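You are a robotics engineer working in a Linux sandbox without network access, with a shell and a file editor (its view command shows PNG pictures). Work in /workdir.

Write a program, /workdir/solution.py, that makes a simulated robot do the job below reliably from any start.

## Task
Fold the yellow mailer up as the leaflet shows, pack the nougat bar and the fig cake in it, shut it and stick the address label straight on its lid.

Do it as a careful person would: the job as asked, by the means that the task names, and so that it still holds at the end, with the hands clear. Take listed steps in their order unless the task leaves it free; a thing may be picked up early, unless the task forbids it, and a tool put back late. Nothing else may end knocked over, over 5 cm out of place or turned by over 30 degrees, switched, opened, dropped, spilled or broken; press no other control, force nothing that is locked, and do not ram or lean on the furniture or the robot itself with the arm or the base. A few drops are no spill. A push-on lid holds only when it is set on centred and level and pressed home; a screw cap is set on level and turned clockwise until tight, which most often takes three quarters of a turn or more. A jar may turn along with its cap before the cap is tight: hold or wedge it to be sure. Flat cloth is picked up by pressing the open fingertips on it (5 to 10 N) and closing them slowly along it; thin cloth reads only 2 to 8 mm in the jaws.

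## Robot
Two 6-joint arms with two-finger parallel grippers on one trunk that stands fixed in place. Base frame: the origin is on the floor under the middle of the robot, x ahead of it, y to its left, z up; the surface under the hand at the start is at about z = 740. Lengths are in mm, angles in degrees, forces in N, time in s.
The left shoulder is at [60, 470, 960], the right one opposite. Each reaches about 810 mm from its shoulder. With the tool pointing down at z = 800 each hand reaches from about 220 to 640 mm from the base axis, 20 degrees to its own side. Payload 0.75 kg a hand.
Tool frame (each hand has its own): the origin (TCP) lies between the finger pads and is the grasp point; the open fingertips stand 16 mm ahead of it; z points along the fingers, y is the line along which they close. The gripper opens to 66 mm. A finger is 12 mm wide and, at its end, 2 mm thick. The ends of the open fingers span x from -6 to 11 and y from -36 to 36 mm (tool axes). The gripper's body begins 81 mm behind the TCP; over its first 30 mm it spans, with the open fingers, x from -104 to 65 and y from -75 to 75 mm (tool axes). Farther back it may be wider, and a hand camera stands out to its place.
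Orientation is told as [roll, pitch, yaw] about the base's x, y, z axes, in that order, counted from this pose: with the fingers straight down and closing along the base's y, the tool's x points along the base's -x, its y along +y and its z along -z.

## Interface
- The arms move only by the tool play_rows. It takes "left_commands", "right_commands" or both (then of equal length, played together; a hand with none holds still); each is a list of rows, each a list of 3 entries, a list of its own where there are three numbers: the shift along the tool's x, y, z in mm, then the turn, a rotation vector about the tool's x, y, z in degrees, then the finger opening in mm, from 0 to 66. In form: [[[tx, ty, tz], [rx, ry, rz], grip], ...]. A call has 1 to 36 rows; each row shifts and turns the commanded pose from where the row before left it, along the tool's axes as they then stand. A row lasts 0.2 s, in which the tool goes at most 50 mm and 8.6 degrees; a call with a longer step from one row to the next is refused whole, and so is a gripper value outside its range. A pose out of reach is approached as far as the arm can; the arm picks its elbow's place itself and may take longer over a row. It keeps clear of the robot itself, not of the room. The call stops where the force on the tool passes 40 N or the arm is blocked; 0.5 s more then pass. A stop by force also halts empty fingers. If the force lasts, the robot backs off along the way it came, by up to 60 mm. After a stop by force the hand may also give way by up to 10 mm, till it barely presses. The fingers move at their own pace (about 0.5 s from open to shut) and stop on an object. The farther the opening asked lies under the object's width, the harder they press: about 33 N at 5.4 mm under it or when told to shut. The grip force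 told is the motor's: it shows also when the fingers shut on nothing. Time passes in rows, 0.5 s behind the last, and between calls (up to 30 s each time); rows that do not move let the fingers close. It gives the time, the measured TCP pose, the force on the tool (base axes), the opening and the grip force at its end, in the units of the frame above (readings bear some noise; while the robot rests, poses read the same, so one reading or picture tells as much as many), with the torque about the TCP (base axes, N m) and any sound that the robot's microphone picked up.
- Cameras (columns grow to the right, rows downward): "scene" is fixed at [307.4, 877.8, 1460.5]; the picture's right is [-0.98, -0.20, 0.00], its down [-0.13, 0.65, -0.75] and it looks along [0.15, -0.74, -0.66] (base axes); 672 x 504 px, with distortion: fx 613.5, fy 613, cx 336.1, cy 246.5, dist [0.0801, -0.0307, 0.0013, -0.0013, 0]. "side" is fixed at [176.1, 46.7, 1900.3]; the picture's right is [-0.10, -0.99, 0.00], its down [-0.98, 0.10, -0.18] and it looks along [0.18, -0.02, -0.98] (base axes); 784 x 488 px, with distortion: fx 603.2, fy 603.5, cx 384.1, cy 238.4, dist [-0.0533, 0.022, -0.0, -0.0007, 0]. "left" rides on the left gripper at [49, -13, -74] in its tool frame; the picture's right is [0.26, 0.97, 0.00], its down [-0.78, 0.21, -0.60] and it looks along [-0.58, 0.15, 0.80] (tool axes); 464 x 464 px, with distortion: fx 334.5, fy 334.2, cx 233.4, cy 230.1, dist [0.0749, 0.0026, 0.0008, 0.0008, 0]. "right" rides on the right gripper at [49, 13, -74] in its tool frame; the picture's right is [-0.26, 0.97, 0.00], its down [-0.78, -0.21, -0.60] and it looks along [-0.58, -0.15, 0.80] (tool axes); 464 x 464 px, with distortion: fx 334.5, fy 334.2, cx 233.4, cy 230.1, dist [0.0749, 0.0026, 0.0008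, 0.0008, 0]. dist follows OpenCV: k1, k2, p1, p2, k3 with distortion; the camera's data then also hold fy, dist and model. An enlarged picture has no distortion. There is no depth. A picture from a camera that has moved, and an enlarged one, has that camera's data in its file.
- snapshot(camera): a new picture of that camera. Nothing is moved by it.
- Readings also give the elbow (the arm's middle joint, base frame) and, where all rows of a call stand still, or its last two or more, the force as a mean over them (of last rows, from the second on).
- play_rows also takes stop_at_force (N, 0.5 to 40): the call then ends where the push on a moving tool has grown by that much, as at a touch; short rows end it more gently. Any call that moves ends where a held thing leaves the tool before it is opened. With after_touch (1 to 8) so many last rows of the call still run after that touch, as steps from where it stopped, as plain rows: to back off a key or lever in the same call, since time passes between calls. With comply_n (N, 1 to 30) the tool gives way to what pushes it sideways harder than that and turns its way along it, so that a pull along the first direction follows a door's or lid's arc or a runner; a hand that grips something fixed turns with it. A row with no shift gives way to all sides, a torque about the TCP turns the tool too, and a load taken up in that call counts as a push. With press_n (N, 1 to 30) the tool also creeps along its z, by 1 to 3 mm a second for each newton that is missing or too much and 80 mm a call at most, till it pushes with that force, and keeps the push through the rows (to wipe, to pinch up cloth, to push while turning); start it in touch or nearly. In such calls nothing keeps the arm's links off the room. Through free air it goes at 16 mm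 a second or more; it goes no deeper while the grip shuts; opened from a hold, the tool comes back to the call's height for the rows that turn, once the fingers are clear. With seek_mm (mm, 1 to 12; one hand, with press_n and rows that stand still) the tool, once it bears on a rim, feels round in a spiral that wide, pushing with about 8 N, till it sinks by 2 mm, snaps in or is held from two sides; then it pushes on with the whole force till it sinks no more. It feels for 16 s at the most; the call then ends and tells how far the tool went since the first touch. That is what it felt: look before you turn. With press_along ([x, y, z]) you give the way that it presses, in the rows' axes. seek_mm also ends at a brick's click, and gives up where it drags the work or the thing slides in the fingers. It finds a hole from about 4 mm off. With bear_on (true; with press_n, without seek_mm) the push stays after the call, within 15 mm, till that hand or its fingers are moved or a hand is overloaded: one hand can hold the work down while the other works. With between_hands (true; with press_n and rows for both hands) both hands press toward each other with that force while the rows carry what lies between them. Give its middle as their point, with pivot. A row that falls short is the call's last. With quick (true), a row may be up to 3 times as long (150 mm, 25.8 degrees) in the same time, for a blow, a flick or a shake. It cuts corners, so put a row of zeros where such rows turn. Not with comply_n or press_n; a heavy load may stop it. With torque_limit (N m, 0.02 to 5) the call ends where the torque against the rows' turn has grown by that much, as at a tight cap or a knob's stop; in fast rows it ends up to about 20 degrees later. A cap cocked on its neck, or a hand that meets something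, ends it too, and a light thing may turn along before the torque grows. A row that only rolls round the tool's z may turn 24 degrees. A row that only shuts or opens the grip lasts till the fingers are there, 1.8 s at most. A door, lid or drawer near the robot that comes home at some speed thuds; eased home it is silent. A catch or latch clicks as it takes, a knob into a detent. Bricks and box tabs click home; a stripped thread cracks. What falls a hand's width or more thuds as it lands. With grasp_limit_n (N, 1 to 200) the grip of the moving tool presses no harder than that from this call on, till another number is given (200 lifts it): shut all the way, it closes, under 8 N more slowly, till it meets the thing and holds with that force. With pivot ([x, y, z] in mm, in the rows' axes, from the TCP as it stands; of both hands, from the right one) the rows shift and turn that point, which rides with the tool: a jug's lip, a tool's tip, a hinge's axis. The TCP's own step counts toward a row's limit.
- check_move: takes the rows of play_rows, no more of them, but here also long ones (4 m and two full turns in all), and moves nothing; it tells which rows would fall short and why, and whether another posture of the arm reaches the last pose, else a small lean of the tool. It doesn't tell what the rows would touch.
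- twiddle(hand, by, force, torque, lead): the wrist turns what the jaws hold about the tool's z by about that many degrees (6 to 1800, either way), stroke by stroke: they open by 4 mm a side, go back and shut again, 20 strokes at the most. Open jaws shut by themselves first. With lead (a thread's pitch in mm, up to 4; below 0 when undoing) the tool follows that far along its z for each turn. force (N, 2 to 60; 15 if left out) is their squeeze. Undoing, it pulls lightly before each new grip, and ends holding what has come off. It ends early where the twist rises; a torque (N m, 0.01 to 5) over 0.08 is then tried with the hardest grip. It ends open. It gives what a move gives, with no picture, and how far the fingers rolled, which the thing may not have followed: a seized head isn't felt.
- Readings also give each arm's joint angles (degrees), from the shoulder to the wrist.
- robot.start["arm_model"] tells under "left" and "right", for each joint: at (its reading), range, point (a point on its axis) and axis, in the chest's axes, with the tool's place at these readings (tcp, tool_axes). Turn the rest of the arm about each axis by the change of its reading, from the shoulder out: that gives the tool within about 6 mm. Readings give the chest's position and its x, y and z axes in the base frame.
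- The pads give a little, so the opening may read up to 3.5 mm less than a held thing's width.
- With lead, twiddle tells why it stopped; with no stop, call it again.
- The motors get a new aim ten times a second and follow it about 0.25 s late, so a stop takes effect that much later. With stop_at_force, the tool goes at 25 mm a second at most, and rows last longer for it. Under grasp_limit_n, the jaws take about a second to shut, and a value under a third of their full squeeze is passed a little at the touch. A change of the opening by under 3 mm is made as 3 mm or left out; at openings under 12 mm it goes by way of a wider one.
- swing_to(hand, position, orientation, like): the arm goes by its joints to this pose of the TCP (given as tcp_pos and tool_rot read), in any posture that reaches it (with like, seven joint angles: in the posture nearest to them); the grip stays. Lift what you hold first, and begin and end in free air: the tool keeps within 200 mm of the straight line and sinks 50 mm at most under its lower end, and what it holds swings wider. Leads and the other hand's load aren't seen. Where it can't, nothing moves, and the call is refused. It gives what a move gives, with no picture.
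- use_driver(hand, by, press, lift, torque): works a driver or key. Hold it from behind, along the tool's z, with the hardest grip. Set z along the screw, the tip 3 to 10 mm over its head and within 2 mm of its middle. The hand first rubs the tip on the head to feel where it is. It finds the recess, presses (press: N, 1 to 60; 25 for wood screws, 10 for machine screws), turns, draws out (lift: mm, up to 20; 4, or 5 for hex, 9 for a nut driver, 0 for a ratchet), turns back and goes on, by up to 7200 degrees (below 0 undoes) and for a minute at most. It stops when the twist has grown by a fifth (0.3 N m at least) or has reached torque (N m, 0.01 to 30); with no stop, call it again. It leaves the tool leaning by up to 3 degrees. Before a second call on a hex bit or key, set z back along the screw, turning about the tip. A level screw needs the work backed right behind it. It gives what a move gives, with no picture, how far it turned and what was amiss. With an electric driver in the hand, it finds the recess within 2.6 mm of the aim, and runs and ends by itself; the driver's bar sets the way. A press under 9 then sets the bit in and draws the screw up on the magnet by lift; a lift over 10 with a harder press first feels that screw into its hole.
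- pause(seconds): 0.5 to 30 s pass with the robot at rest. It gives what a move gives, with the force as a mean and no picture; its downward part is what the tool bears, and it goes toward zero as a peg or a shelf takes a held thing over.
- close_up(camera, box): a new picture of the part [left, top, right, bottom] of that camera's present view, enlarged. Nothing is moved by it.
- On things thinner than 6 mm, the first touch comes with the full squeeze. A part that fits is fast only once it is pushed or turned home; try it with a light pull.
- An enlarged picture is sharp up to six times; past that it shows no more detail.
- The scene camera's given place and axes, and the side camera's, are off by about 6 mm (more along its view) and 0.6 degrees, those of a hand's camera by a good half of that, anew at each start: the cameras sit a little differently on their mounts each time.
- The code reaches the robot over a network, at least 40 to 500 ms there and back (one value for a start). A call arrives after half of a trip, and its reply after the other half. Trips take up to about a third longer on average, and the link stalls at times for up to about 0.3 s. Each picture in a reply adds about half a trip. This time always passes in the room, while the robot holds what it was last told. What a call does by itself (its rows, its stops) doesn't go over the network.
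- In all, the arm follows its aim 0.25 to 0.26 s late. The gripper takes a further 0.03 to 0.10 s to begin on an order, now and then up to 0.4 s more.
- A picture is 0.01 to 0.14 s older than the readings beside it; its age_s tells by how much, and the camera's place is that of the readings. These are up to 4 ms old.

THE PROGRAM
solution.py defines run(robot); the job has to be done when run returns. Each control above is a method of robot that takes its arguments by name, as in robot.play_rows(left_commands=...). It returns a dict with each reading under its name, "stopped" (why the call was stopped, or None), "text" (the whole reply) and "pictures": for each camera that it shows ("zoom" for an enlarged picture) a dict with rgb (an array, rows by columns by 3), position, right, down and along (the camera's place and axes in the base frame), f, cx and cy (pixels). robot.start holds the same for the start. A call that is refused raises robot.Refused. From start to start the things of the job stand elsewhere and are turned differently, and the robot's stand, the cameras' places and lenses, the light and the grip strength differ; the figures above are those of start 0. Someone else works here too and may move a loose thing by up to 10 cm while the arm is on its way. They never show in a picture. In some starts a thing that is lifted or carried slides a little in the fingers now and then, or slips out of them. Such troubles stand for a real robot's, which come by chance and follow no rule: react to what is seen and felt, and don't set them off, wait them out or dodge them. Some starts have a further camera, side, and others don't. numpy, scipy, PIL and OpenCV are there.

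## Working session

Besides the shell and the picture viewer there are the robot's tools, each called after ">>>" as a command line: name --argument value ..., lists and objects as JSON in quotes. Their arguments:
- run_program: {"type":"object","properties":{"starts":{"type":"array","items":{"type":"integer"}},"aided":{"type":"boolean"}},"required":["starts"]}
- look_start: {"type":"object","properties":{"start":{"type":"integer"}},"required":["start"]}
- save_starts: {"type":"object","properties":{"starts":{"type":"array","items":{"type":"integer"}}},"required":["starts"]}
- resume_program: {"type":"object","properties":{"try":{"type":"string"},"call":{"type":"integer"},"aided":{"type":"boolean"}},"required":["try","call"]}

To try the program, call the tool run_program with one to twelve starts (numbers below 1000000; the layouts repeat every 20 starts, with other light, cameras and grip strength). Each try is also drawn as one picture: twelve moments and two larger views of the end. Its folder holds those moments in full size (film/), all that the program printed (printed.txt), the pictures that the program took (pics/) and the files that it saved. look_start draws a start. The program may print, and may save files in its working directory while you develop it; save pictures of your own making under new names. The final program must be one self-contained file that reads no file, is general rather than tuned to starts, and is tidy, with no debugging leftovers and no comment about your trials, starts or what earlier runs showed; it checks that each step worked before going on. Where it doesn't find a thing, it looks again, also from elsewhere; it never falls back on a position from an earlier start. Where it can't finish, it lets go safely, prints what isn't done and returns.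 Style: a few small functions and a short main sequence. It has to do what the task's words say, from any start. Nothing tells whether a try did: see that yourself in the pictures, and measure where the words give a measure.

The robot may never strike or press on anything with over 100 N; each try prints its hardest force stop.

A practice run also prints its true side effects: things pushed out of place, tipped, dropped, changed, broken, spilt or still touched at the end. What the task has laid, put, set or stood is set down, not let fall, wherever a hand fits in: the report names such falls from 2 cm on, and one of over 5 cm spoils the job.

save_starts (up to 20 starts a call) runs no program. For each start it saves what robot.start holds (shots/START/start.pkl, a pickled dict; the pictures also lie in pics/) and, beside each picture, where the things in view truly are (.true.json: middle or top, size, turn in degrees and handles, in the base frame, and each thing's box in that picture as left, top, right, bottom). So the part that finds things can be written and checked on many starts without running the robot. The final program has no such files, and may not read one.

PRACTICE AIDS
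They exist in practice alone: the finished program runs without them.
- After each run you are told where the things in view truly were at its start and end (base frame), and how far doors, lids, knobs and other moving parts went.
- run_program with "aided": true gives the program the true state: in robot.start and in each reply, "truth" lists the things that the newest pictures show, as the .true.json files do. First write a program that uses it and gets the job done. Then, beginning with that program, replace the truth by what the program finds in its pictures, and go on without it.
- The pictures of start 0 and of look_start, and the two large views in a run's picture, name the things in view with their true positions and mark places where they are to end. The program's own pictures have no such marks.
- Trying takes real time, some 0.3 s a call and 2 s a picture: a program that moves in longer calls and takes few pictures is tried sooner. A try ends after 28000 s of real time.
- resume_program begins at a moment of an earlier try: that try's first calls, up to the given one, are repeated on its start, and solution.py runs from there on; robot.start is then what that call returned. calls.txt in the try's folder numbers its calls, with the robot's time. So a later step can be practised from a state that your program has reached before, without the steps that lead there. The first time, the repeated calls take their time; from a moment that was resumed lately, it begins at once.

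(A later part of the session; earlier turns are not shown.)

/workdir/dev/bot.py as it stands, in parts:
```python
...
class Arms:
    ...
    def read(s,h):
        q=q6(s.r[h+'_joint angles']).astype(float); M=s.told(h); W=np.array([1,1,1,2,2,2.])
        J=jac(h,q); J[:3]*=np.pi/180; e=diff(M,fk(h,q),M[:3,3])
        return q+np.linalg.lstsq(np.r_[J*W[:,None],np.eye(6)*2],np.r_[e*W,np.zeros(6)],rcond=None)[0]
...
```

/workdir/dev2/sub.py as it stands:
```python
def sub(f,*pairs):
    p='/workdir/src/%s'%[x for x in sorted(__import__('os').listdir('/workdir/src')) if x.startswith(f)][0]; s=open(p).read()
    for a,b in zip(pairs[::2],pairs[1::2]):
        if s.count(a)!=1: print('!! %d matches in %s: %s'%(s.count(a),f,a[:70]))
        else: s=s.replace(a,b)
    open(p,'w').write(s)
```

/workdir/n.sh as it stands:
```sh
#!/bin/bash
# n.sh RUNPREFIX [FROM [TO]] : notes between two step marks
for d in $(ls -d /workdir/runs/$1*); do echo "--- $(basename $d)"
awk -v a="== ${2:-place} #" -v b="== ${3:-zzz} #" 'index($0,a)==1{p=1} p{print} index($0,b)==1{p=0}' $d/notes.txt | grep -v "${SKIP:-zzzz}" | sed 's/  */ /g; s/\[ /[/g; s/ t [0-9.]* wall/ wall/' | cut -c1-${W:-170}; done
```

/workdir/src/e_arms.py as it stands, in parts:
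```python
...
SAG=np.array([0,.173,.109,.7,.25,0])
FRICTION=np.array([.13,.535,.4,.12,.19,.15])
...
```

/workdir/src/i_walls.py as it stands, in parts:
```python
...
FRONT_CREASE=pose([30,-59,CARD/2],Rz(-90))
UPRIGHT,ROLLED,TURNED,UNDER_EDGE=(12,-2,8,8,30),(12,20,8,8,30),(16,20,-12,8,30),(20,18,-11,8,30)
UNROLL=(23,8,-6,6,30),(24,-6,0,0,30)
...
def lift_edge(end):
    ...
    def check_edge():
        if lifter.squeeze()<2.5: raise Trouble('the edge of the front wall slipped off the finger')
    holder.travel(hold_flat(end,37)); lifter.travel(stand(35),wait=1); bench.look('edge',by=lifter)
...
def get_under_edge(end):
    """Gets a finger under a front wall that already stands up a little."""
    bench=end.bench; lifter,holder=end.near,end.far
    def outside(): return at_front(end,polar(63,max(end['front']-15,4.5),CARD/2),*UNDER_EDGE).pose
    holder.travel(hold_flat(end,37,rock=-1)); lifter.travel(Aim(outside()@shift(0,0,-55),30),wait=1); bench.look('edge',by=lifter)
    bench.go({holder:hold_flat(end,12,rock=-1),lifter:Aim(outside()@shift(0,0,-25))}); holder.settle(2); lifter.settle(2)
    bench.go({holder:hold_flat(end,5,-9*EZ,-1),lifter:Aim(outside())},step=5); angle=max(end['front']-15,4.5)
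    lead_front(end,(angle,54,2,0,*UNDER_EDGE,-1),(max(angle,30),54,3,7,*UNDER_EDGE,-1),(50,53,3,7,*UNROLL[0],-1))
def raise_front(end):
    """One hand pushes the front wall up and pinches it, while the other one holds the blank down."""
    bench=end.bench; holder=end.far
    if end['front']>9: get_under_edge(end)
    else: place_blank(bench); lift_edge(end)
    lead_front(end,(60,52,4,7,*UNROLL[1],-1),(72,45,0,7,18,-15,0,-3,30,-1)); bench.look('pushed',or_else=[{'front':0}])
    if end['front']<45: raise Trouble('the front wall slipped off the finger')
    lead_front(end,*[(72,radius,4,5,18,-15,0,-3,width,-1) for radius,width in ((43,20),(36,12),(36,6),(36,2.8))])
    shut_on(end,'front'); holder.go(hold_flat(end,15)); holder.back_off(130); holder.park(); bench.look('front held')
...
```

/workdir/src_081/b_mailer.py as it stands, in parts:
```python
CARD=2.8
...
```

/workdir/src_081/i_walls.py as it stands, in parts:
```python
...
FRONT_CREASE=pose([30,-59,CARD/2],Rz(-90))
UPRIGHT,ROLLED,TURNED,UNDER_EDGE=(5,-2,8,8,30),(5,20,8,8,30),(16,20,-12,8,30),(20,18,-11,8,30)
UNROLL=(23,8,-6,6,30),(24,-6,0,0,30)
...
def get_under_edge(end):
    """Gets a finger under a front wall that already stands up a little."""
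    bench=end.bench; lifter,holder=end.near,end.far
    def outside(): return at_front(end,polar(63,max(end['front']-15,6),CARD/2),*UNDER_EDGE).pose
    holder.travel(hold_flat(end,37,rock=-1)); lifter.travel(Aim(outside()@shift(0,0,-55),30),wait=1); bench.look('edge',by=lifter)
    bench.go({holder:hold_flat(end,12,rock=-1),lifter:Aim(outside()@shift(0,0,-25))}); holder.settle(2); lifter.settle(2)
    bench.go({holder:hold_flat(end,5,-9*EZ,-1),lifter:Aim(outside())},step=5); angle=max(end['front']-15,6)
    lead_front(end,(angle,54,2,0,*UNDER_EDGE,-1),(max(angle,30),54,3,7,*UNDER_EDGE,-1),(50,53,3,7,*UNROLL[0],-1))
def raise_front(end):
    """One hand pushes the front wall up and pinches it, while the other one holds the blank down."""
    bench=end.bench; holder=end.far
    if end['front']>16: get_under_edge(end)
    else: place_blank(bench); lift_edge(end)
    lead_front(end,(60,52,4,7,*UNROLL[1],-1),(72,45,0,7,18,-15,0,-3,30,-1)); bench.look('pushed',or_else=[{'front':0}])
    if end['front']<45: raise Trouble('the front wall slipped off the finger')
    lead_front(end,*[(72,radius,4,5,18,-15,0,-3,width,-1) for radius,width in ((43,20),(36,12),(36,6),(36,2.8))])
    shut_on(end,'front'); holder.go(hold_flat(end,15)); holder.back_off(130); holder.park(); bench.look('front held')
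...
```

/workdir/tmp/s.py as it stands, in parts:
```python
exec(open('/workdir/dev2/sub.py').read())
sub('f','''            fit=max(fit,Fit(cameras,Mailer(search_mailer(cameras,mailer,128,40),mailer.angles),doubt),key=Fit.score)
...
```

>>> run_program --starts '[155,153,172,174,157,169,115,164]' --aided true

```text
start 155: the program ran to its end; ended at 391 s after 221 calls; force stops 0; side effects: none; picture: runs/085_start155/film.png
truly, at the start (base frame, mm): yellow mailer middle [328.0, 93.0, 741.0], turned -89.0 degrees; nougat bar middle [535.0, 417.0, 748.0], turned -134.0 degrees; yellow mailer inside top [332.0, 93.0, 743.0], turned -89.0 degrees; fig cake middle [511.0, 614.0, 749.0], turned 117.0 degrees; address label middle [383.0, -261.0, 816.0], turned -93.0 degrees; yellow mailer right outer wall middle [331.0, -35.0, 741.0], turned to -0.0 degrees (shut 90.0, open 0.0); yellow mailer right front ear middle [244.0, -30.0, 741.0], turned to -0.0 degrees (shut 90.0, open 0.0); yellow mailer right wall top middle [332.0, -68.0, 741.0], turned to 0.0 degrees (shut 90.0, open 0.0); yellow mailer right inner wall middle [332.0, -100.0, 741.0], turned to 0.0 degrees (shut 90.0, open 0.0); yellow mailer front wall middle [240.0, 91.0, 741.0], turned to -0.0 degrees (shut 90.0, open 0.0); yellow mailer right back ear middle [418.0, -26.0, 741.0], turned to 0.0 degrees (shut 90.0, open 0.0); yellow mailer back wall middle [417.0, 95.0, 741.0], turned to -0.0 degrees (shut 90.0, open 0.0); yellow mailer left inner wall middle [324.0, 286.0, 741.0], turned to 0.0 degrees (shut 90.0, open 0.0); yellow mailer right lid wing middle [507.0, -12.0, 741.0], turned to 0.0 degrees (shut 90.0, open 0.0); yellow mailer left wall top middle [325.0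, 254.0, 741.0], turned to 0.0 degrees (shut 90.0, open 0.0); yellow mailer left front ear middle [239.0, 212.0, 741.0], turned to -0.0 degrees (shut 90.0, open 0.0)
truly, at the end (base frame, mm): yellow mailer middle [403.0, 42.0, 742.0], turned -110.0 degrees; nougat bar middle [535.0, 417.0, 748.0], turned -134.0 degrees; yellow mailer inside top [407.0, 41.0, 743.0], turned -110.0 degrees; fig cake middle [511.0, 614.0, 749.0], turned 117.0 degrees; address label middle [383.0, -261.0, 816.0], turned -93.0 degrees; yellow mailer left front ear middle [363.0, 186.0, 745.0], turned to -0.0 degrees (shut 90.0, open 0.0); label feeder middle [441.0, -264.0, 777.0], turned -93.0 degrees; yellow mailer left inner wall middle [470.0, 224.0, 742.0], turned to 0.1 degrees (shut 90.0, open 0.0); yellow mailer left wall top middle [459.0, 193.0, 742.0], turned to -0.1 degrees (shut 90.0, open 0.0); yellow mailer front wall middle [320.0, 73.0, 745.0], turned to 6.7 degrees (shut 90.0, open 0.0); yellow mailer left outer wall middle [447.0, 162.0, 742.0], turned to 0.6 degrees (shut 90.0, open 0.0); yellow mailer right inner wall middle [336.0, -139.0, 742.0], turned to -0.0 degrees (shut 90.0, open 0.0); yellow mailer right wall top middle [347.0, -108.0, 742.0], turned to -0.0 degrees (shut 90.0, open 0.0); yellow mailer left back ear middle [527.0, 126.0, 742.0], turned to 0.2 degrees (shut 90.0, open 0.0); yellow mailer right front ear middle [279.0, -41.0, 745.0], turned to -0.0 degrees (shut 90.0, open 0.0); yellow mailer right outer wall middle [359.0, -78.0, 742.0], turned to 0.6 degrees (shut 90.0, open 0.0)
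truly, parts that move: yellow mailer right outer wall turns from 90 (shut) to 0 (open) degrees: -0 at the start, -0 to 1 on the way, 0.6 at the end; yellow mailer right front ear turns from 90 (shut) to 0 (open) degrees: -0 at the start, -0 to 0.3 on the way, -0 at the end; yellow mailer right wall top turns from 90 (shut) to 0 (open) degrees: 0 at the start, 0 to 0 on the way, -0 at the end; yellow mailer right inner wall turns from 90 (shut) to 0 (open) degrees: 0 at the start, 0 to 0 on the way, -0 at the end; yellow mailer front wall turns from 90 (shut) to 0 (open) degrees: -0 at the start, -0.1 to 21.2 on the way, 6.7 at the end; yellow mailer right back ear turns from 90 (shut) to 0 (open) degrees: 0 at the start, 0 to 0.2 on the way, 0.2 at the end; yellow mailer back wall turns from 90 (shut) to 0 (open) degrees: -0 at the start, -0 to 4.7 on the way, -0 at the end; yellow mailer left inner wall turns from 90 (shut) to 0 (open) degrees: 0 at the start, 0 to 0.1 on the way, 0.1 at the end

start 153: the program ran to its end; ended at 508 s after 234 calls; force stops 0; side effects: none; picture: runs/085_start153/film.png
truly, at the start (base frame, mm): yellow mailer middle [352.0, 33.0, 741.0], turned -171.0 degrees; nougat bar middle [372.0, 493.0, 748.0], turned -62.0 degrees; yellow mailer inside top [353.0, 29.0, 743.0], turned -171.0 degrees; fig cake middle [391.0, 322.0, 749.0], turned -119.0 degrees; address label middle [344.0, -318.0, 816.0], turned -85.0 degrees; yellow mailer back wall middle [365.0, -54.0, 741.0], turned to -0.0 degrees (shut 90.0, open 0.0); yellow mailer lid middle [378.0, -140.0, 741.0], turned to -0.0 degrees (shut 90.0, open 0.0); yellow mailer right back ear middle [245.0, -71.0, 741.0], turned to 0.0 degrees (shut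 90.0, open 0.0); yellow mailer right lid wing middle [271.0, -158.0, 741.0], turned to 0.0 degrees (shut 90.0, open 0.0); yellow mailer right outer wall middle [225.0, 14.0, 741.0], turned to -0.0 degrees (shut 90.0, open 0.0); yellow mailer left back ear middle [485.0, -35.0, 741.0], turned to 0.0 degrees (shut 90.0, open 0.0); yellow mailer left lid wing middle [486.0, -125.0, 741.0], turned to 0.0 degrees (shut 90.0, open 0.0); yellow mailer right wall top middle [193.0, 9.0, 741.0], turned to 0.0 degrees (shut 90.0, open 0.0); yellow mailer tuck flap middle [390.0, -223.0, 741.0], turned to -0.0 degrees (shut 90.0, open 0.0); yellow mailer left front ear middle [459.0, 137.0, 741.0], turned to -0.0 degrees (shut 90.0, open 0.0); yellow mailer left outer wall middle [478.0, 52.0, 741.0], turned to -0.0 degrees (shut 90.0, open 0.0)
truly, at the end (base frame, mm): yellow mailer middle [398.0, 39.0, 742.0], turned -99.0 degrees; nougat bar middle [372.0, 493.0, 748.0], turned -62.0 degrees; yellow mailer inside top [402.0, 39.0, 743.0], turned -99.0 degrees; fig cake middle [391.0, 322.0, 749.0], turned -119.0 degrees; address label middle [344.0, -318.0, 816.0], turned -85.0 degrees; label feeder middle [402.0, -313.0, 777.0], turned -85.0 degrees; yellow mailer left front ear middle [332.0, 172.0, 748.0], turned to 0.0 degrees (shut 90.0, open 0.0); yellow mailer left inner wall middle [429.0, 230.0, 743.0], turned to 0.0 degrees (shut 90.0, open 0.0); yellow mailer left wall top middle [423.0, 198.0, 742.0], turned to -0.0 degrees (shut 90.0, open 0.0); yellow mailer right inner wall middle [367.0, -152.0, 743.0], turned to -0.0 degrees (shut 90.0, open 0.0); yellow mailer left outer wall middle [418.0, 166.0, 742.0], turned to 0.8 degrees (shut 90.0, open 0.0);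 yellow mailer right wall top middle [372.0, -120.0, 742.0], turned to -0.0 degrees (shut 90.0, open 0.0); yellow mailer right front ear middle [293.0, -67.0, 748.0], turned to 0.0 degrees (shut 90.0, open 0.0); yellow mailer right outer wall middle [377.0, -87.0, 742.0], turned to 0.8 degrees (shut 90.0, open 0.0)
truly, parts that move: yellow mailer back wall turns from 90 (shut) to 0 (open) degrees: -0 at the start, -0 to 7.6 on the way, -0 at the end; yellow mailer lid turns from 90 (shut) to 0 (open) degrees: -0 at the start, -0 to -0 on the way, 0 at the end; yellow mailer right back ear turns from 90 (shut) to 0 (open) degrees: 0 at the start, 0 to 0.1 on the way, 0.1 at the end; yellow mailer right lid wing turns from 90 (shut) to 0 (open) degrees: 0 at the start, 0 to 0.1 on the way, 0.1 at the end; yellow mailer right outer wall turns from 90 (shut) to 0 (open) degrees: -0 at the start, -0 to 1.4 on the way, 0.8 at the end; yellow mailer left back ear turns from 90 (shut) to 0 (open) degrees: 0 at the start, 0 to 0.1 on the way, 0.1 at the end; yellow mailer left lid wing turns from 90 (shut) to 0 (open) degrees: 0 at the start, 0 to 0.1 on the way, 0.1 at the end; yellow mailer right wall top turns from 90 (shut) to 0 (open) degrees: 0 at the start, 0 to 0 on the way, -0 at the end

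start 172: the program ran to its end; ended at 515 s after 265 calls; force stops 0; side effects: none; picture: runs/085_start172/film.png
truly, at the start (base frame, mm): yellow mailer middle [400.0, 37.0, 741.0], turned 61.0 degrees; nougat bar middle [433.0, 518.0, 748.0], turned 79.0 degrees; yellow mailer inside top [397.0, 39.0, 743.0], turned 61.0 degrees; fig cake middle [287.0, 420.0, 749.0], turned -59.0 degrees; address label middle [429.0, -290.0, 816.0], turned -79.0 degrees; yellow mailer left outer wall middle [337.0, -75.0, 741.0], turned to -0.0 degrees (shut 90.0, open 0.0); yellow mailer left back ear middle [265.0, -26.0, 741.0], turned to 0.0 degrees (shut 90.0, open 0.0); yellow mailer back wall middle [323.0, 80.0, 741.0], turned to -0.0 degrees (shut 90.0, open 0.0); yellow mailer left wall top middle [321.0, -104.0, 741.0], turned to 0.0 degrees (shut 90.0, open 0.0); yellow mailer left front ear middle [417.0, -112.0, 741.0], turned to -0.0 degrees (shut 90.0, open 0.0); yellow mailer front wall middle [477.0, -6.0, 741.0], turned to 0.0 degrees (shut 90.0, open 0.0); yellow mailer left inner wall middle [306.0, -132.0, 741.0], turned to 0.0 degrees (shut 90.0, open 0.0); yellow mailer left lid wing middle [193.0, 28.0, 741.0], turned to 0.0 degrees (shut 90.0, open 0.0); yellow mailer lid middle [247.0, 123.0, 741.0], turned to -0.0 degrees (shut 90.0, open 0.0); yellow mailer right outer wall middle [463.0, 148.0, 741.0], turned to -0.0 degrees (shut 90.0, open 0.0); yellow mailer right back ear middle [383.0, 185.0, 741.0], turned to 0.0 degrees (shut 90.0, open 0.0)
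truly, at the end (base frame, mm): yellow mailer middle [407.0, 17.0, 742.0], turned -100.0 degrees; nougat bar middle [433.0, 518.0, 748.0], turned 79.0 degrees; yellow mailer inside top [410.0, 17.0, 743.0], turned -100.0 degrees; fig cake middle [287.0, 420.0, 749.0], turned -59.0 degrees; address label middle [429.0, -290.0, 816.0], turned -79.0 degrees; yellow mailer left front ear middle [341.0, 151.0, 744.0], turned to -0.0 degrees (shut 90.0, open 0.0); yellow mailer left inner wall middle [439.0, 208.0, 743.0], turned to 0.0 degrees (shut 90.0, open 0.0); yellow mailer left wall top middle [434.0, 176.0, 742.0], turned to -0.0 degrees (shut 90.0, open 0.0); yellow mailer left outer wall middle [428.0, 144.0, 742.0], turned to 0.6 degrees (shut 90.0, open 0.0); label feeder middle [486.0, -279.0, 777.0], turned -79.0 degrees; yellow mailer right inner wall middle [374.0, -173.0, 743.0], turned to 0.1 degrees (shut 90.0, open 0.0); yellow mailer front wall middle [320.0, 32.0, 744.0], turned to 5.6 degrees (shut 90.0, open 0.0); yellow mailer right wall top middle [380.0, -141.0, 742.0], turned to 0.2 degrees (shut 90.0, open 0.0); yellow mailer left back ear middle [513.0, 122.0, 742.0], turned to 0.2 degrees (shut 90.0, open 0.0); yellow mailer right front ear middle [300.0, -87.0, 744.0], turned to 0.1 degrees (shut 90.0, open 0.0); yellow mailer right outer wall middle [385.0, -109.0, 742.0], turned to 0.6 degrees (shut 90.0, open 0.0)
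truly, parts that move: yellow mailer left outer wall turns from 90 (shut) to 0 (open) degrees: -0 at the start, -0 to 1 on the way, 0.6 at the end; yellow mailer left back ear turns from 90 (shut) to 0 (open) degrees: 0 at the start, 0 to 0.2 on the way, 0.2 at the end; yellow mailer back wall turns from 90 (shut) to 0 (open) degrees: -0 at the start, -0 to 4.1 on the way, -0 at the end; yellow mailer left wall top turns from 90 (shut) to 0 (open) degrees: 0 at the start, -0.1 to 0.1 on the way, -0 at the end; yellow mailer left front ear turns from 90 (shut) to 0 (open) degrees: -0 at the start, -0 to -0 on the way, -0 at the end; yellow mailer front wall turns from 90 (shut) to 0 (open) degrees: 0 at the start, -0.1 to 17.7 on the way, 5.6 at the end; yellow mailer left inner wall turns from 90 (shut) to 0 (open) degrees: 0 at the start, 0 to 0.2 on the way, 0 at the end; yellow mailer left lid wing turns from 90 (shut) to 0 (open) degrees: 0 at the start, 0 to 0.1 on the way, 0.1 at the end

start 174: the program ran to its end; ended at 455 s after 223 calls; force stops 0; side effects: none; picture: runs/085_start174/film.png
truly, at the start (base frame, mm): yellow mailer middle [311.0, 121.0, 741.0], turned -84.0 degrees; nougat bar middle [556.0, 412.0, 748.0], turned -69.0 degrees; yellow mailer inside top [315.0, 121.0, 743.0], turned -84.0 degrees; fig cake middle [407.0, 398.0, 749.0], turned 109.0 degrees; address label middle [466.0, -327.0, 816.0], turned -55.0 degrees; yellow mailer left inner wall middle [292.0, 313.0, 741.0], turned to 0.0 degrees (shut 90.0, open 0.0); yellow mailer left wall top middle [295.0, 281.0, 741.0], turned to 0.0 degrees (shut 90.0, open 0.0); yellow mailer right outer wall middle [323.0, -6.0, 741.0], turned to -0.0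 degrees (shut 90.0, open 0.0); yellow mailer right wall top middle [326.0, -39.0, 741.0], turned to 0.0 degrees (shut 90.0, open 0.0); yellow mailer right front ear middle [236.0, -8.0, 741.0], turned to -0.0 degrees (shut 90.0, open 0.0); yellow mailer left outer wall middle [298.0, 248.0, 741.0], turned to -0.0 degrees (shut 90.0, open 0.0); yellow mailer left back ear middle [386.0, 250.0, 741.0], turned to 0.0 degrees (shut 90.0, open 0.0); yellow mailer right inner wall middle [329.0, -71.0, 741.0], turned to 0.0 degrees (shut 90.0, open 0.0); yellow mailer right back ear middle [409.0, 9.0, 741.0], turned to 0.0 degrees (shut 90.0, open 0.0); yellow mailer left front ear middle [212.0, 233.0, 741.0], turned to -0.0 degrees (shut 90.0, open 0.0); yellow mailer front wall middle [223.0, 112.0, 741.0], turned to 0.0 degrees (shut 90.0, open 0.0)
truly, at the end (base frame, mm): yellow mailer middle [406.0, 36.0, 741.0], turned -105.0 degrees; nougat bar middle [556.0, 412.0, 748.0], turned -69.0 degrees; yellow mailer inside top [410.0, 35.0, 743.0], turned -105.0 degrees; fig cake middle [407.0, 398.0, 749.0], turned 109.0 degrees; address label middle [466.0, -327.0, 816.0], turned -55.0 degrees; yellow mailer left inner wall middle [457.0, 222.0, 743.0], turned to 0.0 degrees (shut 90.0, open 0.0); yellow mailer left wall top middle [448.0, 191.0, 742.0], turned to -0.1 degrees (shut 90.0, open 0.0); yellow mailer left outer wall middle [440.0, 159.0, 742.0], turned to 0.7 degrees (shut 90.0, open 0.0); yellow mailer left front ear middle [355.0, 175.0, 749.0], turned to 0.0 degrees (shut 90.0, open 0.0); yellow mailer left back ear middle [522.0, 130.0, 742.0], turned to 0.2 degrees (shut 90.0, open 0.0); leaflet middle [739.0, 365.0, 873.0], turned -88.0 degrees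; yellow mailer left lid wing middle [605.0, 94.0, 742.0], turned to 0.1 degrees (shut 90.0, open 0.0); label feeder middle [513.0, -294.0, 777.0], turned -55.0 degrees; yellow mailer front wall middle [322.0, 58.0, 750.0], turned to 16.2 degrees (shut 90.0, open 0.0); yellow mailer right inner wall middle [356.0, -151.0, 743.0], turned to 0.0 degrees (shut 90.0, open 0.0); yellow mailer back wall middle [492.0, 12.0, 741.0], turned to -0.0 degrees (shut 90.0, open 0.0)
truly, parts that move: yellow mailer left inner wall turns from 90 (shut) to 0 (open) degrees: 0 at the start, 0 to 0.1 on the way, 0 at the end; yellow mailer left wall top turns from 90 (shut) to 0 (open) degrees: 0 at the start, -0.1 to 0 on the way, -0.1 at the end; yellow mailer right outer wall turns from 90 (shut) to 0 (open) degrees: -0 at the start, -0 to 1.3 on the way, 0.7 at the end; yellow mailer right wall top turns from 90 (shut) to 0 (open) degrees: 0 at the start, 0 to 0.1 on the way, 0.1 at the end; yellow mailer right front ear turns from 90 (shut) to 0 (open) degrees: -0 at the start, -0 to -0 on the way, 0 at the end; yellow mailer left outer wall turns from 90 (shut) to 0 (open) degrees: -0 at the start, -0 to 1.3 on the way, 0.7 at the end; yellow mailer left back ear turns from 90 (shut) to 0 (open) degrees: 0 at the start, 0 to 0.2 on the way, 0.2 at the end; yellow mailer right inner wall turns from 90 (shut) to 0 (open) degrees: 0 at the start, 0 to 0 on the way, 0 at the end

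start 157: the program ran to its end; ended at 414 s after 240 calls; force stops 0; side effects: none; picture: runs/085_start157/film.png
truly, at the start (base frame, mm): yellow mailer middle [322.0, 10.0, 741.0], turned -80.0 degrees; nougat bar middle [236.0, 471.0, 748.0], turned 7.0 degrees; yellow mailer inside top [326.0, 10.0, 743.0], turned -80.0 degrees; fig cake middle [367.0, 356.0, 749.0], turned -175.0 degrees; address label middle [292.0, -278.0, 816.0], turned -91.0 degrees; yellow mailer right outer wall middle [346.0, -116.0, 741.0], turned to -0.0 degrees (shut 90.0, open 0.0); yellow mailer back wall middle [410.0, 26.0, 741.0], turned to -0.0 degrees (shut 90.0, open 0.0); yellow mailer right back ear middle [430.0, -94.0, 741.0], turned to 0.0 degrees (shut 90.0, open 0.0); yellow mailer right wall top middle [351.0, -149.0, 741.0], turned to 0.0 degrees (shut 90.0, open 0.0); yellow mailer front wall middle [236.0, -6.0, 741.0], turned to 0.0 degrees (shut 90.0, open 0.0); yellow mailer right front ear middle [258.0, -125.0, 741.0], turned to -0.0 degrees (shut 90.0, open 0.0); yellow mailer left inner wall middle [287.0, 200.0, 741.0], turned to 0.0 degrees (shut 90.0, open 0.0); yellow mailer right inner wall middle [357.0, -180.0, 741.0], turned to 0.0 degrees (shut 90.0, open 0.0); yellow mailer lid middle [495.0, 41.0, 741.0], turned to -0.0 degrees (shut 90.0, open 0.0); yellow mailer right lid wing middle [516.0, -65.0, 741.0], turned to 0.0 degrees (shut 90.0, open 0.0); yellow mailer left wall top middle [293.0, 168.0, 741.0], turned to 0.0 degrees (shut 90.0, open 0.0)
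truly, at the end (base frame, mm): yellow mailer middle [400.0, 42.0, 741.0], turned -109.0 degrees; nougat bar middle [236.0, 471.0, 748.0], turned 7.0 degrees; yellow mailer inside top [404.0, 41.0, 743.0], turned -109.0 degrees; fig cake middle [367.0, 356.0, 749.0], turned -175.0 degrees; address label middle [292.0, -278.0, 816.0], turned -91.0 degrees; label feeder middle [350.0, -279.0, 777.0], turned -91.0 degrees; yellow mailer left front ear middle [358.0, 185.0, 744.0], turned to 0.0 degrees (shut 90.0, open 0.0); yellow mailer left inner wall middle [464.0, 224.0, 742.0], turned to 0.1 degrees (shut 90.0, open 0.0); yellow mailer left wall top middle [454.0, 194.0, 742.0], turned to -0.1 degrees (shut 90.0, open 0.0); yellow mailer left outer wall middle [443.0, 163.0, 742.0], turned to 0.5 degrees (shut 90.0, open 0.0); yellow mailer front wall middle [317.0, 71.0, 744.0], turned to 4.2 degrees (shut 90.0, open 0.0); yellow mailer right inner wall middle [336.0, -140.0, 742.0], turned to -0.0 degrees (shut 90.0, open 0.0); yellow mailer right wall top middle [347.0, -110.0, 742.0], turned to -0.0 degrees (shut 90.0, open 0.0); yellow mailer left back ear middle [523.0, 128.0, 742.0], turned to 0.1 degrees (shut 90.0, open 0.0); yellow mailer right front ear middle [278.0, -43.0, 744.0], turned to 0.0 degrees (shut 90.0, open 0.0); yellow mailer right outer wall middle [358.0, -79.0, 742.0], turned to 0.5 degrees (shut 90.0, open 0.0)
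truly, parts that move: yellow mailer right outer wall turns from 90 (shut) to 0 (open) degrees: -0 at the start, -0 to 0.9 on the way, 0.5 at the end; yellow mailer back wall turns from 90 (shut) to 0 (open) degrees: -0 at the start, -0 to 4.9 on the way, -0 at the end; yellow mailer right back ear turns from 90 (shut) to 0 (open) degrees: 0 at the start, 0 to 0 on the way, 0 at the end; yellow mailer right wall top turns from 90 (shut) to 0 (open) degrees: 0 at the start, 0 to 0 on the way, -0 at the end; yellow mailer front wall turns from 90 (shut) to 0 (open) degrees: 0 at the start, 0 to 17.4 on the way, 4.2 at the end; yellow mailer right front ear turns from 90 (shut) to 0 (open) degrees: -0 at the start, -0 to -0 on the way, 0 at the end; yellow mailer left inner wall turns from 90 (shut) to 0 (open) degrees: 0 at the start, 0 to 0.1 on the way, 0.1 at the end; yellow mailer right inner wall turns from 90 (shut) to 0 (open) degrees: 0 at the start, 0 to 0 on the way, -0 at the end

start 169: the program ran to its end; ended at 487 s after 252 calls; force stops 0; side effects: none; picture: runs/085_start169/film.png
truly, at the start (base frame, mm): yellow mailer middle [331.0, -2.0, 741.0], turned 172.0 degrees; nougat bar middle [267.0, 380.0, 748.0], turned -151.0 degrees; yellow mailer inside top [331.0, -6.0, 743.0], turned 172.0 degrees; fig cake middle [432.0, 287.0, 749.0], turned 11.0 degrees; address label middle [391.0, -366.0, 816.0], turned -63.0 degrees; yellow mailer back wall middle [319.0, -90.0, 741.0], turned to -0.0 degrees (shut 90.0, open 0.0); yellow mailer lid middle [307.0, -176.0, 741.0], turned to -0.0 degrees (shut 90.0, open 0.0); yellow mailer left back ear middle [439.0, -105.0, 741.0], turned to 0.0 degrees (shut 90.0, open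 0.0); yellow mailer left lid wing middle [414.0, -192.0, 741.0], turned to 0.0 degrees (shut 90.0, open 0.0); leaflet middle [705.0, 325.0, 873.0], turned -92.0 degrees; yellow mailer left outer wall middle [458.0, -20.0, 741.0], turned to -0.0 degrees (shut 90.0, open 0.0); yellow mailer right back ear middle [199.0, -71.0, 741.0], turned to 0.0 degrees (shut 90.0, open 0.0); yellow mailer right lid wing middle [199.0, -162.0, 741.0], turned to 0.0 degrees (shut 90.0, open 0.0); yellow mailer left wall top middle [491.0, -25.0, 741.0], turned to 0.0 degrees (shut 90.0, open 0.0); yellow mailer tuck flap middle [295.0, -258.0, 741.0], turned to -0.0 degrees (shut 90.0, open 0.0); yellow mailer right outer wall middle [205.0, 16.0, 741.0], turned to -0.0 degrees (shut 90.0, open 0.0)
truly, at the end (base frame, mm): yellow mailer middle [408.0, 30.0, 742.0], turned -110.0 degrees; nougat bar middle [267.0, 380.0, 748.0], turned -151.0 degrees; yellow mailer inside top [412.0, 29.0, 743.0], turned -110.0 degrees; fig cake middle [432.0, 287.0, 749.0], turned 11.0 degrees; address label middle [391.0, -366.0, 816.0], turned -63.0 degrees; yellow mailer left inner wall middle [476.0, 211.0, 742.0], turned to 0.1 degrees (shut 90.0, open 0.0); yellow mailer left wall top middle [464.0, 181.0, 742.0], turned to -0.1 degrees (shut 90.0, open 0.0); leaflet middle [705.0, 325.0, 873.0], turned -92.0 degrees; yellow mailer left front ear middle [369.0, 174.0, 746.0], turned to 0.0 degrees (shut 90.0, open 0.0); label feeder middle [443.0, -340.0, 777.0], turned -63.0 degrees; yellow mailer left outer wall middle [453.0, 150.0, 742.0], turned to 0.5 degrees (shut 90.0, open 0.0); yellow mailer left back ear middle [532.0, 113.0, 742.0], turned to 0.2 degrees (shut 90.0, open 0.0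); yellow mailer front wall middle [326.0, 61.0, 746.0], turned to 8.2 degrees (shut 90.0, open 0.0); yellow mailer right inner wall middle [341.0, -151.0, 742.0], turned to -0.0 degrees (shut 90.0, open 0.0); yellow mailer left lid wing middle [612.0, 70.0, 742.0], turned to 0.1 degrees (shut 90.0, open 0.0); yellow mailer right wall top middle [352.0, -121.0, 742.0], turned to -0.0 degrees (shut 90.0, open 0.0)
truly, parts that move: yellow mailer back wall turns from 90 (shut) to 0 (open) degrees: -0 at the start, -0 to 4.8 on the way, -0 at the end; yellow mailer lid turns from 90 (shut) to 0 (open) degrees: -0 at the start, -0 to 0.2 on the way, 0 at the end; yellow mailer left back ear turns from 90 (shut) to 0 (open) degrees: 0 at the start, 0 to 0.2 on the way, 0.2 at the end; yellow mailer left lid wing turns from 90 (shut) to 0 (open) degrees: 0 at the start, 0 to 0.1 on the way, 0.1 at the end; yellow mailer left outer wall turns from 90 (shut) to 0 (open) degrees: -0 at the start, -0 to 1 on the way, 0.5 at the end; yellow mailer right back ear turns from 90 (shut) to 0 (open) degrees: 0 at the start, 0 to 0.2 on the way, 0.1 at the end; yellow mailer right lid wing turns from 90 (shut) to 0 (open) degrees: 0 at the start, 0 to 0.1 on the way, 0.1 at the end; yellow mailer left wall top turns from 90 (shut) to 0 (open) degrees: 0 at the start, -0.1 to 0 on the way, -0.1 at the end

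start 115: the program ran to its end; ended at 415 s after 221 calls; force stops 0; side effects: none; picture: runs/085_start115/film.png
truly, at the start (base frame, mm): yellow mailer middle [328.0, 93.0, 741.0], turned -89.0 degrees; nougat bar middle [534.0, 417.0, 748.0], turned -134.0 degrees; yellow mailer inside top [332.0, 93.0, 743.0], turned -89.0 degrees; fig cake middle [511.0, 614.0, 749.0], turned 117.0 degrees; address label middle [383.0, -261.0, 816.0], turned -93.0 degrees; yellow mailer right outer wall middle [331.0, -35.0, 741.0], turned to -0.0 degrees (shut 90.0, open 0.0); yellow mailer right front ear middle [244.0, -30.0, 741.0], turned to -0.0 degrees (shut 90.0, open 0.0); yellow mailer right wall top middle [332.0, -68.0, 741.0], turned to 0.0 degrees (shut 90.0, open 0.0); yellow mailer right inner wall middle [332.0, -100.0, 741.0], turned to 0.0 degrees (shut 90.0, open 0.0); yellow mailer left inner wall middle [324.0, 286.0, 741.0], turned to 0.0 degrees (shut 90.0, open 0.0); yellow mailer front wall middle [240.0, 91.0, 741.0], turned to -0.0 degrees (shut 90.0, open 0.0); yellow mailer right back ear middle [418.0, -26.0, 741.0], turned to 0.0 degrees (shut 90.0, open 0.0); yellow mailer left wall top middle [325.0, 254.0, 741.0], turned to 0.0 degrees (shut 90.0, open 0.0); yellow mailer back wall middle [417.0, 95.0, 741.0], turned to -0.0 degrees (shut 90.0, open 0.0); yellow mailer left outer wall middle [326.0, 221.0, 741.0], turned to -0.0 degrees (shut 90.0, open 0.0); yellow mailer left back ear middle [413.0, 216.0, 741.0], turned to 0.0 degrees (shut 90.0, open 0.0)
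truly, at the end (base frame, mm): yellow mailer middle [393.0, 54.0, 741.0], turned -112.0 degrees; nougat bar middle [534.0, 417.0, 748.0], turned -134.0 degrees; yellow mailer inside top [396.0, 53.0, 743.0], turned -112.0 degrees; fig cake middle [511.0, 614.0, 749.0], turned 117.0 degrees; address label middle [383.0, -261.0, 816.0], turned -93.0 degrees; yellow mailer left inner wall middle [464.0, 234.0, 743.0], turned to 0.1 degrees (shut 90.0, open 0.0); yellow mailer left wall top middle [452.0, 204.0, 742.0], turned to -0.1 degrees (shut 90.0, open 0.0); yellow mailer left front ear middle [358.0, 199.0, 749.0], turned to 0.0 degrees (shut 90.0, open 0.0); yellow mailer left outer wall middle [440.0, 173.0, 742.0], turned to 0.7 degrees (shut 90.0, open 0.0); yellow mailer left back ear middle [518.0, 134.0, 742.0], turned to 0.1 degrees (shut 90.0, open 0.0); label feeder middle [441.0, -264.0, 777.0], turned -93.0 degrees; yellow mailer front wall middle [312.0, 87.0, 749.0], turned to 15.8 degrees (shut 90.0, open 0.0); yellow mailer left lid wing middle [597.0, 90.0, 742.0], turned to 0.0 degrees (shut 90.0, open 0.0); yellow mailer back wall middle [475.0, 21.0, 741.0], turned to -0.0 degrees (shut 90.0, open 0.0); yellow mailer right inner wall middle [321.0, -125.0, 743.0], turned to -0.0 degrees (shut 90.0, open 0.0); leaflet middle [757.0, 511.0, 873.0], turned -88.0 degrees
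truly, parts that move: yellow mailer right outer wall turns from 90 (shut) to 0 (open) degrees: -0 at the start, -0 to 1.5 on the way, 0.7 at the end; yellow mailer right front ear turns from 90 (shut) to 0 (open) degrees: -0 at the start, -0 to -0 on the way, 0 at the end; yellow mailer right wall top turns from 90 (shut) to 0 (open) degrees: 0 at the start, 0 to 0 on the way, 0 at the end; yellow mailer right inner wall turns from 90 (shut) to 0 (open) degrees: 0 at the start, 0 to 0 on the way, -0 at the end; yellow mailer left inner wall turns from 90 (shut) to 0 (open) degrees: 0 at the start, 0 to 0.2 on the way, 0.1 at the end; yellow mailer front wall turns from 90 (shut) to 0 (open) degrees: -0 at the start, -0 to 38.2 on the way, 15.8 at the end; yellow mailer right back ear turns from 90 (shut) to 0 (open) degrees: 0 at the start, 0 to 0.2 on the way, 0.2 at the end; yellow mailer left wall top turns from 90 (shut) to 0 (open) degrees: 0 at the start, -0.1 to 0 on the way, -0.1 at the end

start 164: the program ran to its end; ended at 425 s after 249 calls; force stops 0; side effects: none; picture: runs/085_start164/film.png
truly, at the start (base frame, mm): yellow mailer middle [346.0, 89.0, 741.0], turned -155.0 degrees; nougat bar middle [496.0, 336.0, 748.0], turned 102.0 degrees; yellow mailer inside top [348.0, 86.0, 743.0], turned -155.0 degrees; fig cake middle [253.0, 360.0, 749.0], turned -156.0 degrees; address label middle [246.0, -306.0, 816.0], turned -71.0 degrees; yellow mailer right back ear middle [273.0, -41.0, 741.0], turned to 0.0 degrees (shut 90.0, open 0.0); yellow mailer right outer wall middle [230.0, 35.0, 741.0], turned to -0.0 degrees (shut 90.0, open 0.0); yellow mailer right wall top middle [200.0, 21.0, 741.0], turned to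 0.0 degrees (shut 90.0, open 0.0); yellow mailer back wall middle [384.0, 9.0, 741.0], turned to -0.0 degrees (shut 90.0, open 0.0); yellow mailer right lid wing middle [323.0, -117.0, 741.0], turned to 0.0 degrees (shut 90.0, open 0.0); yellow mailer right inner wall middle [171.0, 7.0, 741.0], turned to 0.0 degrees (shut 90.0, open 0.0); yellow mailer lid middle [421.0, -70.0, 741.0], turned to -0.0 degrees (shut 90.0, open 0.0); yellow mailer right front ear middle [199.0, 117.0, 741.0], turned to -0.0 degrees (shut 90.0, open 0.0); yellow mailer front wall middle [308.0, 169.0, 741.0], turned to 0.0 degrees (shut 90.0, open 0.0); yellow mailer left back ear middle [493.0, 62.0, 741.0], turned to 0.0 degrees (shut 90.0, open 0.0); yellow mailer tuck flap middle [456.0, -145.0, 741.0], turned to -0.0 degrees (shut 90.0, open 0.0)
truly, at the end (base frame, mm): yellow mailer middle [408.0, 25.0, 741.0], turned -112.0 degrees; nougat bar middle [496.0, 336.0, 748.0], turned 102.0 degrees; yellow mailer inside top [411.0, 23.0, 743.0], turned -112.0 degrees; fig cake middle [253.0, 360.0, 749.0], turned -156.0 degrees; address label middle [246.0, -306.0, 816.0], turned -71.0 degrees; label feeder middle [301.0, -287.0, 777.0], turned -71.0 degrees; leaflet middle [724.0, 311.0, 873.0], turned -90.0 degrees; yellow mailer left inner wall middle [479.0, 204.0, 743.0], turned to 0.0 degrees (shut 90.0, open 0.0); yellow mailer left wall top middle [467.0, 174.0, 742.0], turned to -0.0 degrees (shut 90.0, open 0.0); yellow mailer left front ear middle [372.0, 169.0, 747.0], turned to 0.0 degrees (shut 90.0, open 0.0); yellow mailer left outer wall middle [455.0, 144.0, 742.0], turned to 0.8 degrees (shut 90.0, open 0.0); yellow mailer right inner wall middle [336.0, -155.0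, 743.0], turned to -0.0 degrees (shut 90.0, open 0.0); yellow mailer right wall top middle [348.0, -125.0, 742.0], turned to -0.0 degrees (shut 90.0, open 0.0); yellow mailer left back ear middle [533.0, 105.0, 742.0], turned to 0.2 degrees (shut 90.0, open 0.0); yellow mailer right outer wall middle [360.0, -94.0, 742.0], turned to 0.7 degrees (shut 90.0, open 0.0); yellow mailer right back ear middle [444.0, -120.0, 742.0], turned to 0.0 degrees (shut 90.0, open 0.0)
truly, parts that move: yellow mailer right back ear turns from 90 (shut) to 0 (open) degrees: 0 at the start, 0 to 0.1 on the way, 0 at the end; yellow mailer right outer wall turns from 90 (shut) to 0 (open) degrees: -0 at the start, -0 to 1.3 on the way, 0.7 at the end; yellow mailer right wall top turns from 90 (shut) to 0 (open) degrees: 0 at the start, 0 to 0 on the way, -0 at the end; yellow mailer back wall turns from 90 (shut) to 0 (open) degrees: -0 at the start, -0.2 to 7 on the way, -0 at the end; yellow mailer right lid wing turns from 90 (shut) to 0 (open) degrees: 0 at the start, 0 to 0.2 on the way, 0 at the end; yellow mailer right inner wall turns from 90 (shut) to 0 (open) degrees: 0 at the start, 0 to 0 on the way, -0 at the end; yellow mailer lid turns from 90 (shut) to 0 (open) degrees: -0 at the start, -0 to 0.2 on the way, 0 at the end; yellow mailer right front ear turns from 90 (shut) to 0 (open) degrees: -0 at the start, -0 to -0 on the way, 0 at the end
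```

```bash
cd /workdir; for d in runs/085*; do echo $d $(grep -h "RESULT\|TROUBLE\|Error" $d/notes.txt | cut -c1-110| sed 's/RESULT//; s/the edge of the front wall slipped off the finger/slip/' | tr '\n' '|'); done
```

```text
runs/085_start115 (5,) FAIL slip| (10,) ok 17.6 g 5.6| (14,) ok 34.5 g 1.8| (5,) ok 28.0 g 1.8| (10,) ok 32.9 g 1.5| (14,) ok 38.2 g 2.4|
runs/085_start153 (5,) FAIL slip| (10,) ok 18.0 g 5.6| (14,) ok 35.3 g 1.0| (5,) ok 32.4 g 2.6| (10,) FAIL slip| (14,) FAIL slip|
runs/085_start155 (5,) ok 14.2 g 6.0| (10,) ok 12.4 g 5.5| (14,) ok 12.0 g 5.7| (5,) FAIL slip| (10,) ok 14.8 g 5.0| (14,) ok 21.2 g 4.3|
runs/085_start157 (10,) ok 12.1 g 6.0| (14,) ok 14.2 g 5.9| (5,) FAIL slip| (10,) ok 15.6 g 5.4| (14,) ok 17.4 g 5.3| (5,) ok 15.9 g 5.8|
runs/085_start164 (14,) ok 13.0 g 5.8| (5,) FAIL slip| (10,) ok 17.3 g 5.0| (14,) ok 34.7 g 1.7| (5,) FAIL slip| (10,) FAIL slip|
runs/085_start169 (10,) ok 13.8 g 6.7| (14,) ok 16.0 g 6.1| (5,) FAIL slip| (10,) ok 19.4 g 5.3| (14,) ok 23.2 g 4.2| (5,) ok 21.1 g 5.5|
runs/085_start172 (5,) ok 12.1 g 5.5| (10,) ok 14.0 g 5.9| (14,) ok 14.2 g 5.6| (5,) ok 13.0 g 5.1| (10,) ok 14.6 g 6.3| (14,) ok 17.7 g 6.3|
runs/085_start174 (5,) ok 12.4 g 4.9| (10,) ok 16.7 g 5.3| (14,) ok 28.6 g 3.1| (5,) ok 27.8 g 3.2| (10,) ok 37.9 g 1.7| (14,) FAIL slip|
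```

```bash
cd /workdir
cat > tmp/ed.py <<'E'
exec(open('/workdir/dev2/sub.py').read())
sub('i',"(5,-2,8,8,30),(5,20,8,8,30),(16,20,-12,8,30)","(12,-2,8,8,30),(12,20,8,8,30),(16,20,-12,8,30)",
"max(end['front']-15,6),CARD/2)","max(end['front']-15,4.5),CARD/2)","angle=max(end['front']-15,6)","angle=max(end['front']-15,4.5)","if end['front']>16:","if end['front']>9:")
E
python3 tmp/ed.py; W=110 ./n.sh 085_start172 front | sed -n 3,14p; grep -h "restated" runs/085_start172/notes.txt | head -3
```

```text
plan [460.3 11.4 -95.8] [455. 10. -100.] 2
look edge #101 scleri 0.92 [412 16 0 -96] e[3 2 0] 
 . stand #107 L e[2 -1 3] w30.1 g0 R e[0 -1 1] w65.6 g0 
 . front 0 #109 L e[7 0 3] w32.6 g6 R e[-1 -1 1] w65.9 g0 15 0.0
 . front 0 #110 L e[8 0 3] w33.0 g7 R e[-1 -1 1] w65.9 g0 17 0.1
 . front 0 #111 L e[8 0 4] w33.3 g8 R e[0 -1 1] w65.9 g0 19 0.1
 . front 13 #112 back=3 L e[7 1 -1] w33.3 g7 R e[0 -1 1] w65.9 g0 19 3.0
 . front 15 #113 back=4 L e[7 2 -1] w32.6 g6 R e[0 -1 1] w65.9 g0 19 3.6
 . front 15 #114 back=4 L e[7 2 -1] w33.0 g7 R e[1 -1 1] w65.9 g0 21 3.7
 . front 15 #115 front=2 back=2 L e[8 5 -5] w33.6 g8 R e[1 -1 1] w65.9 g0 21 1.9
 . front 26 #116 front=12 back=3 L e[8 4 -3] w32.3 g6 R e[-2 0 2] w65.9 g0 16 2.7
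RESULT (5,) ok 12.1 g 5.5
 . restated left #1  L e[0 0 0] w65.9 g0 R e[ 0  0 -2] w65.9 g0  None
 . restated right #3  R e[0 0 2] w65.9 g0  None
```

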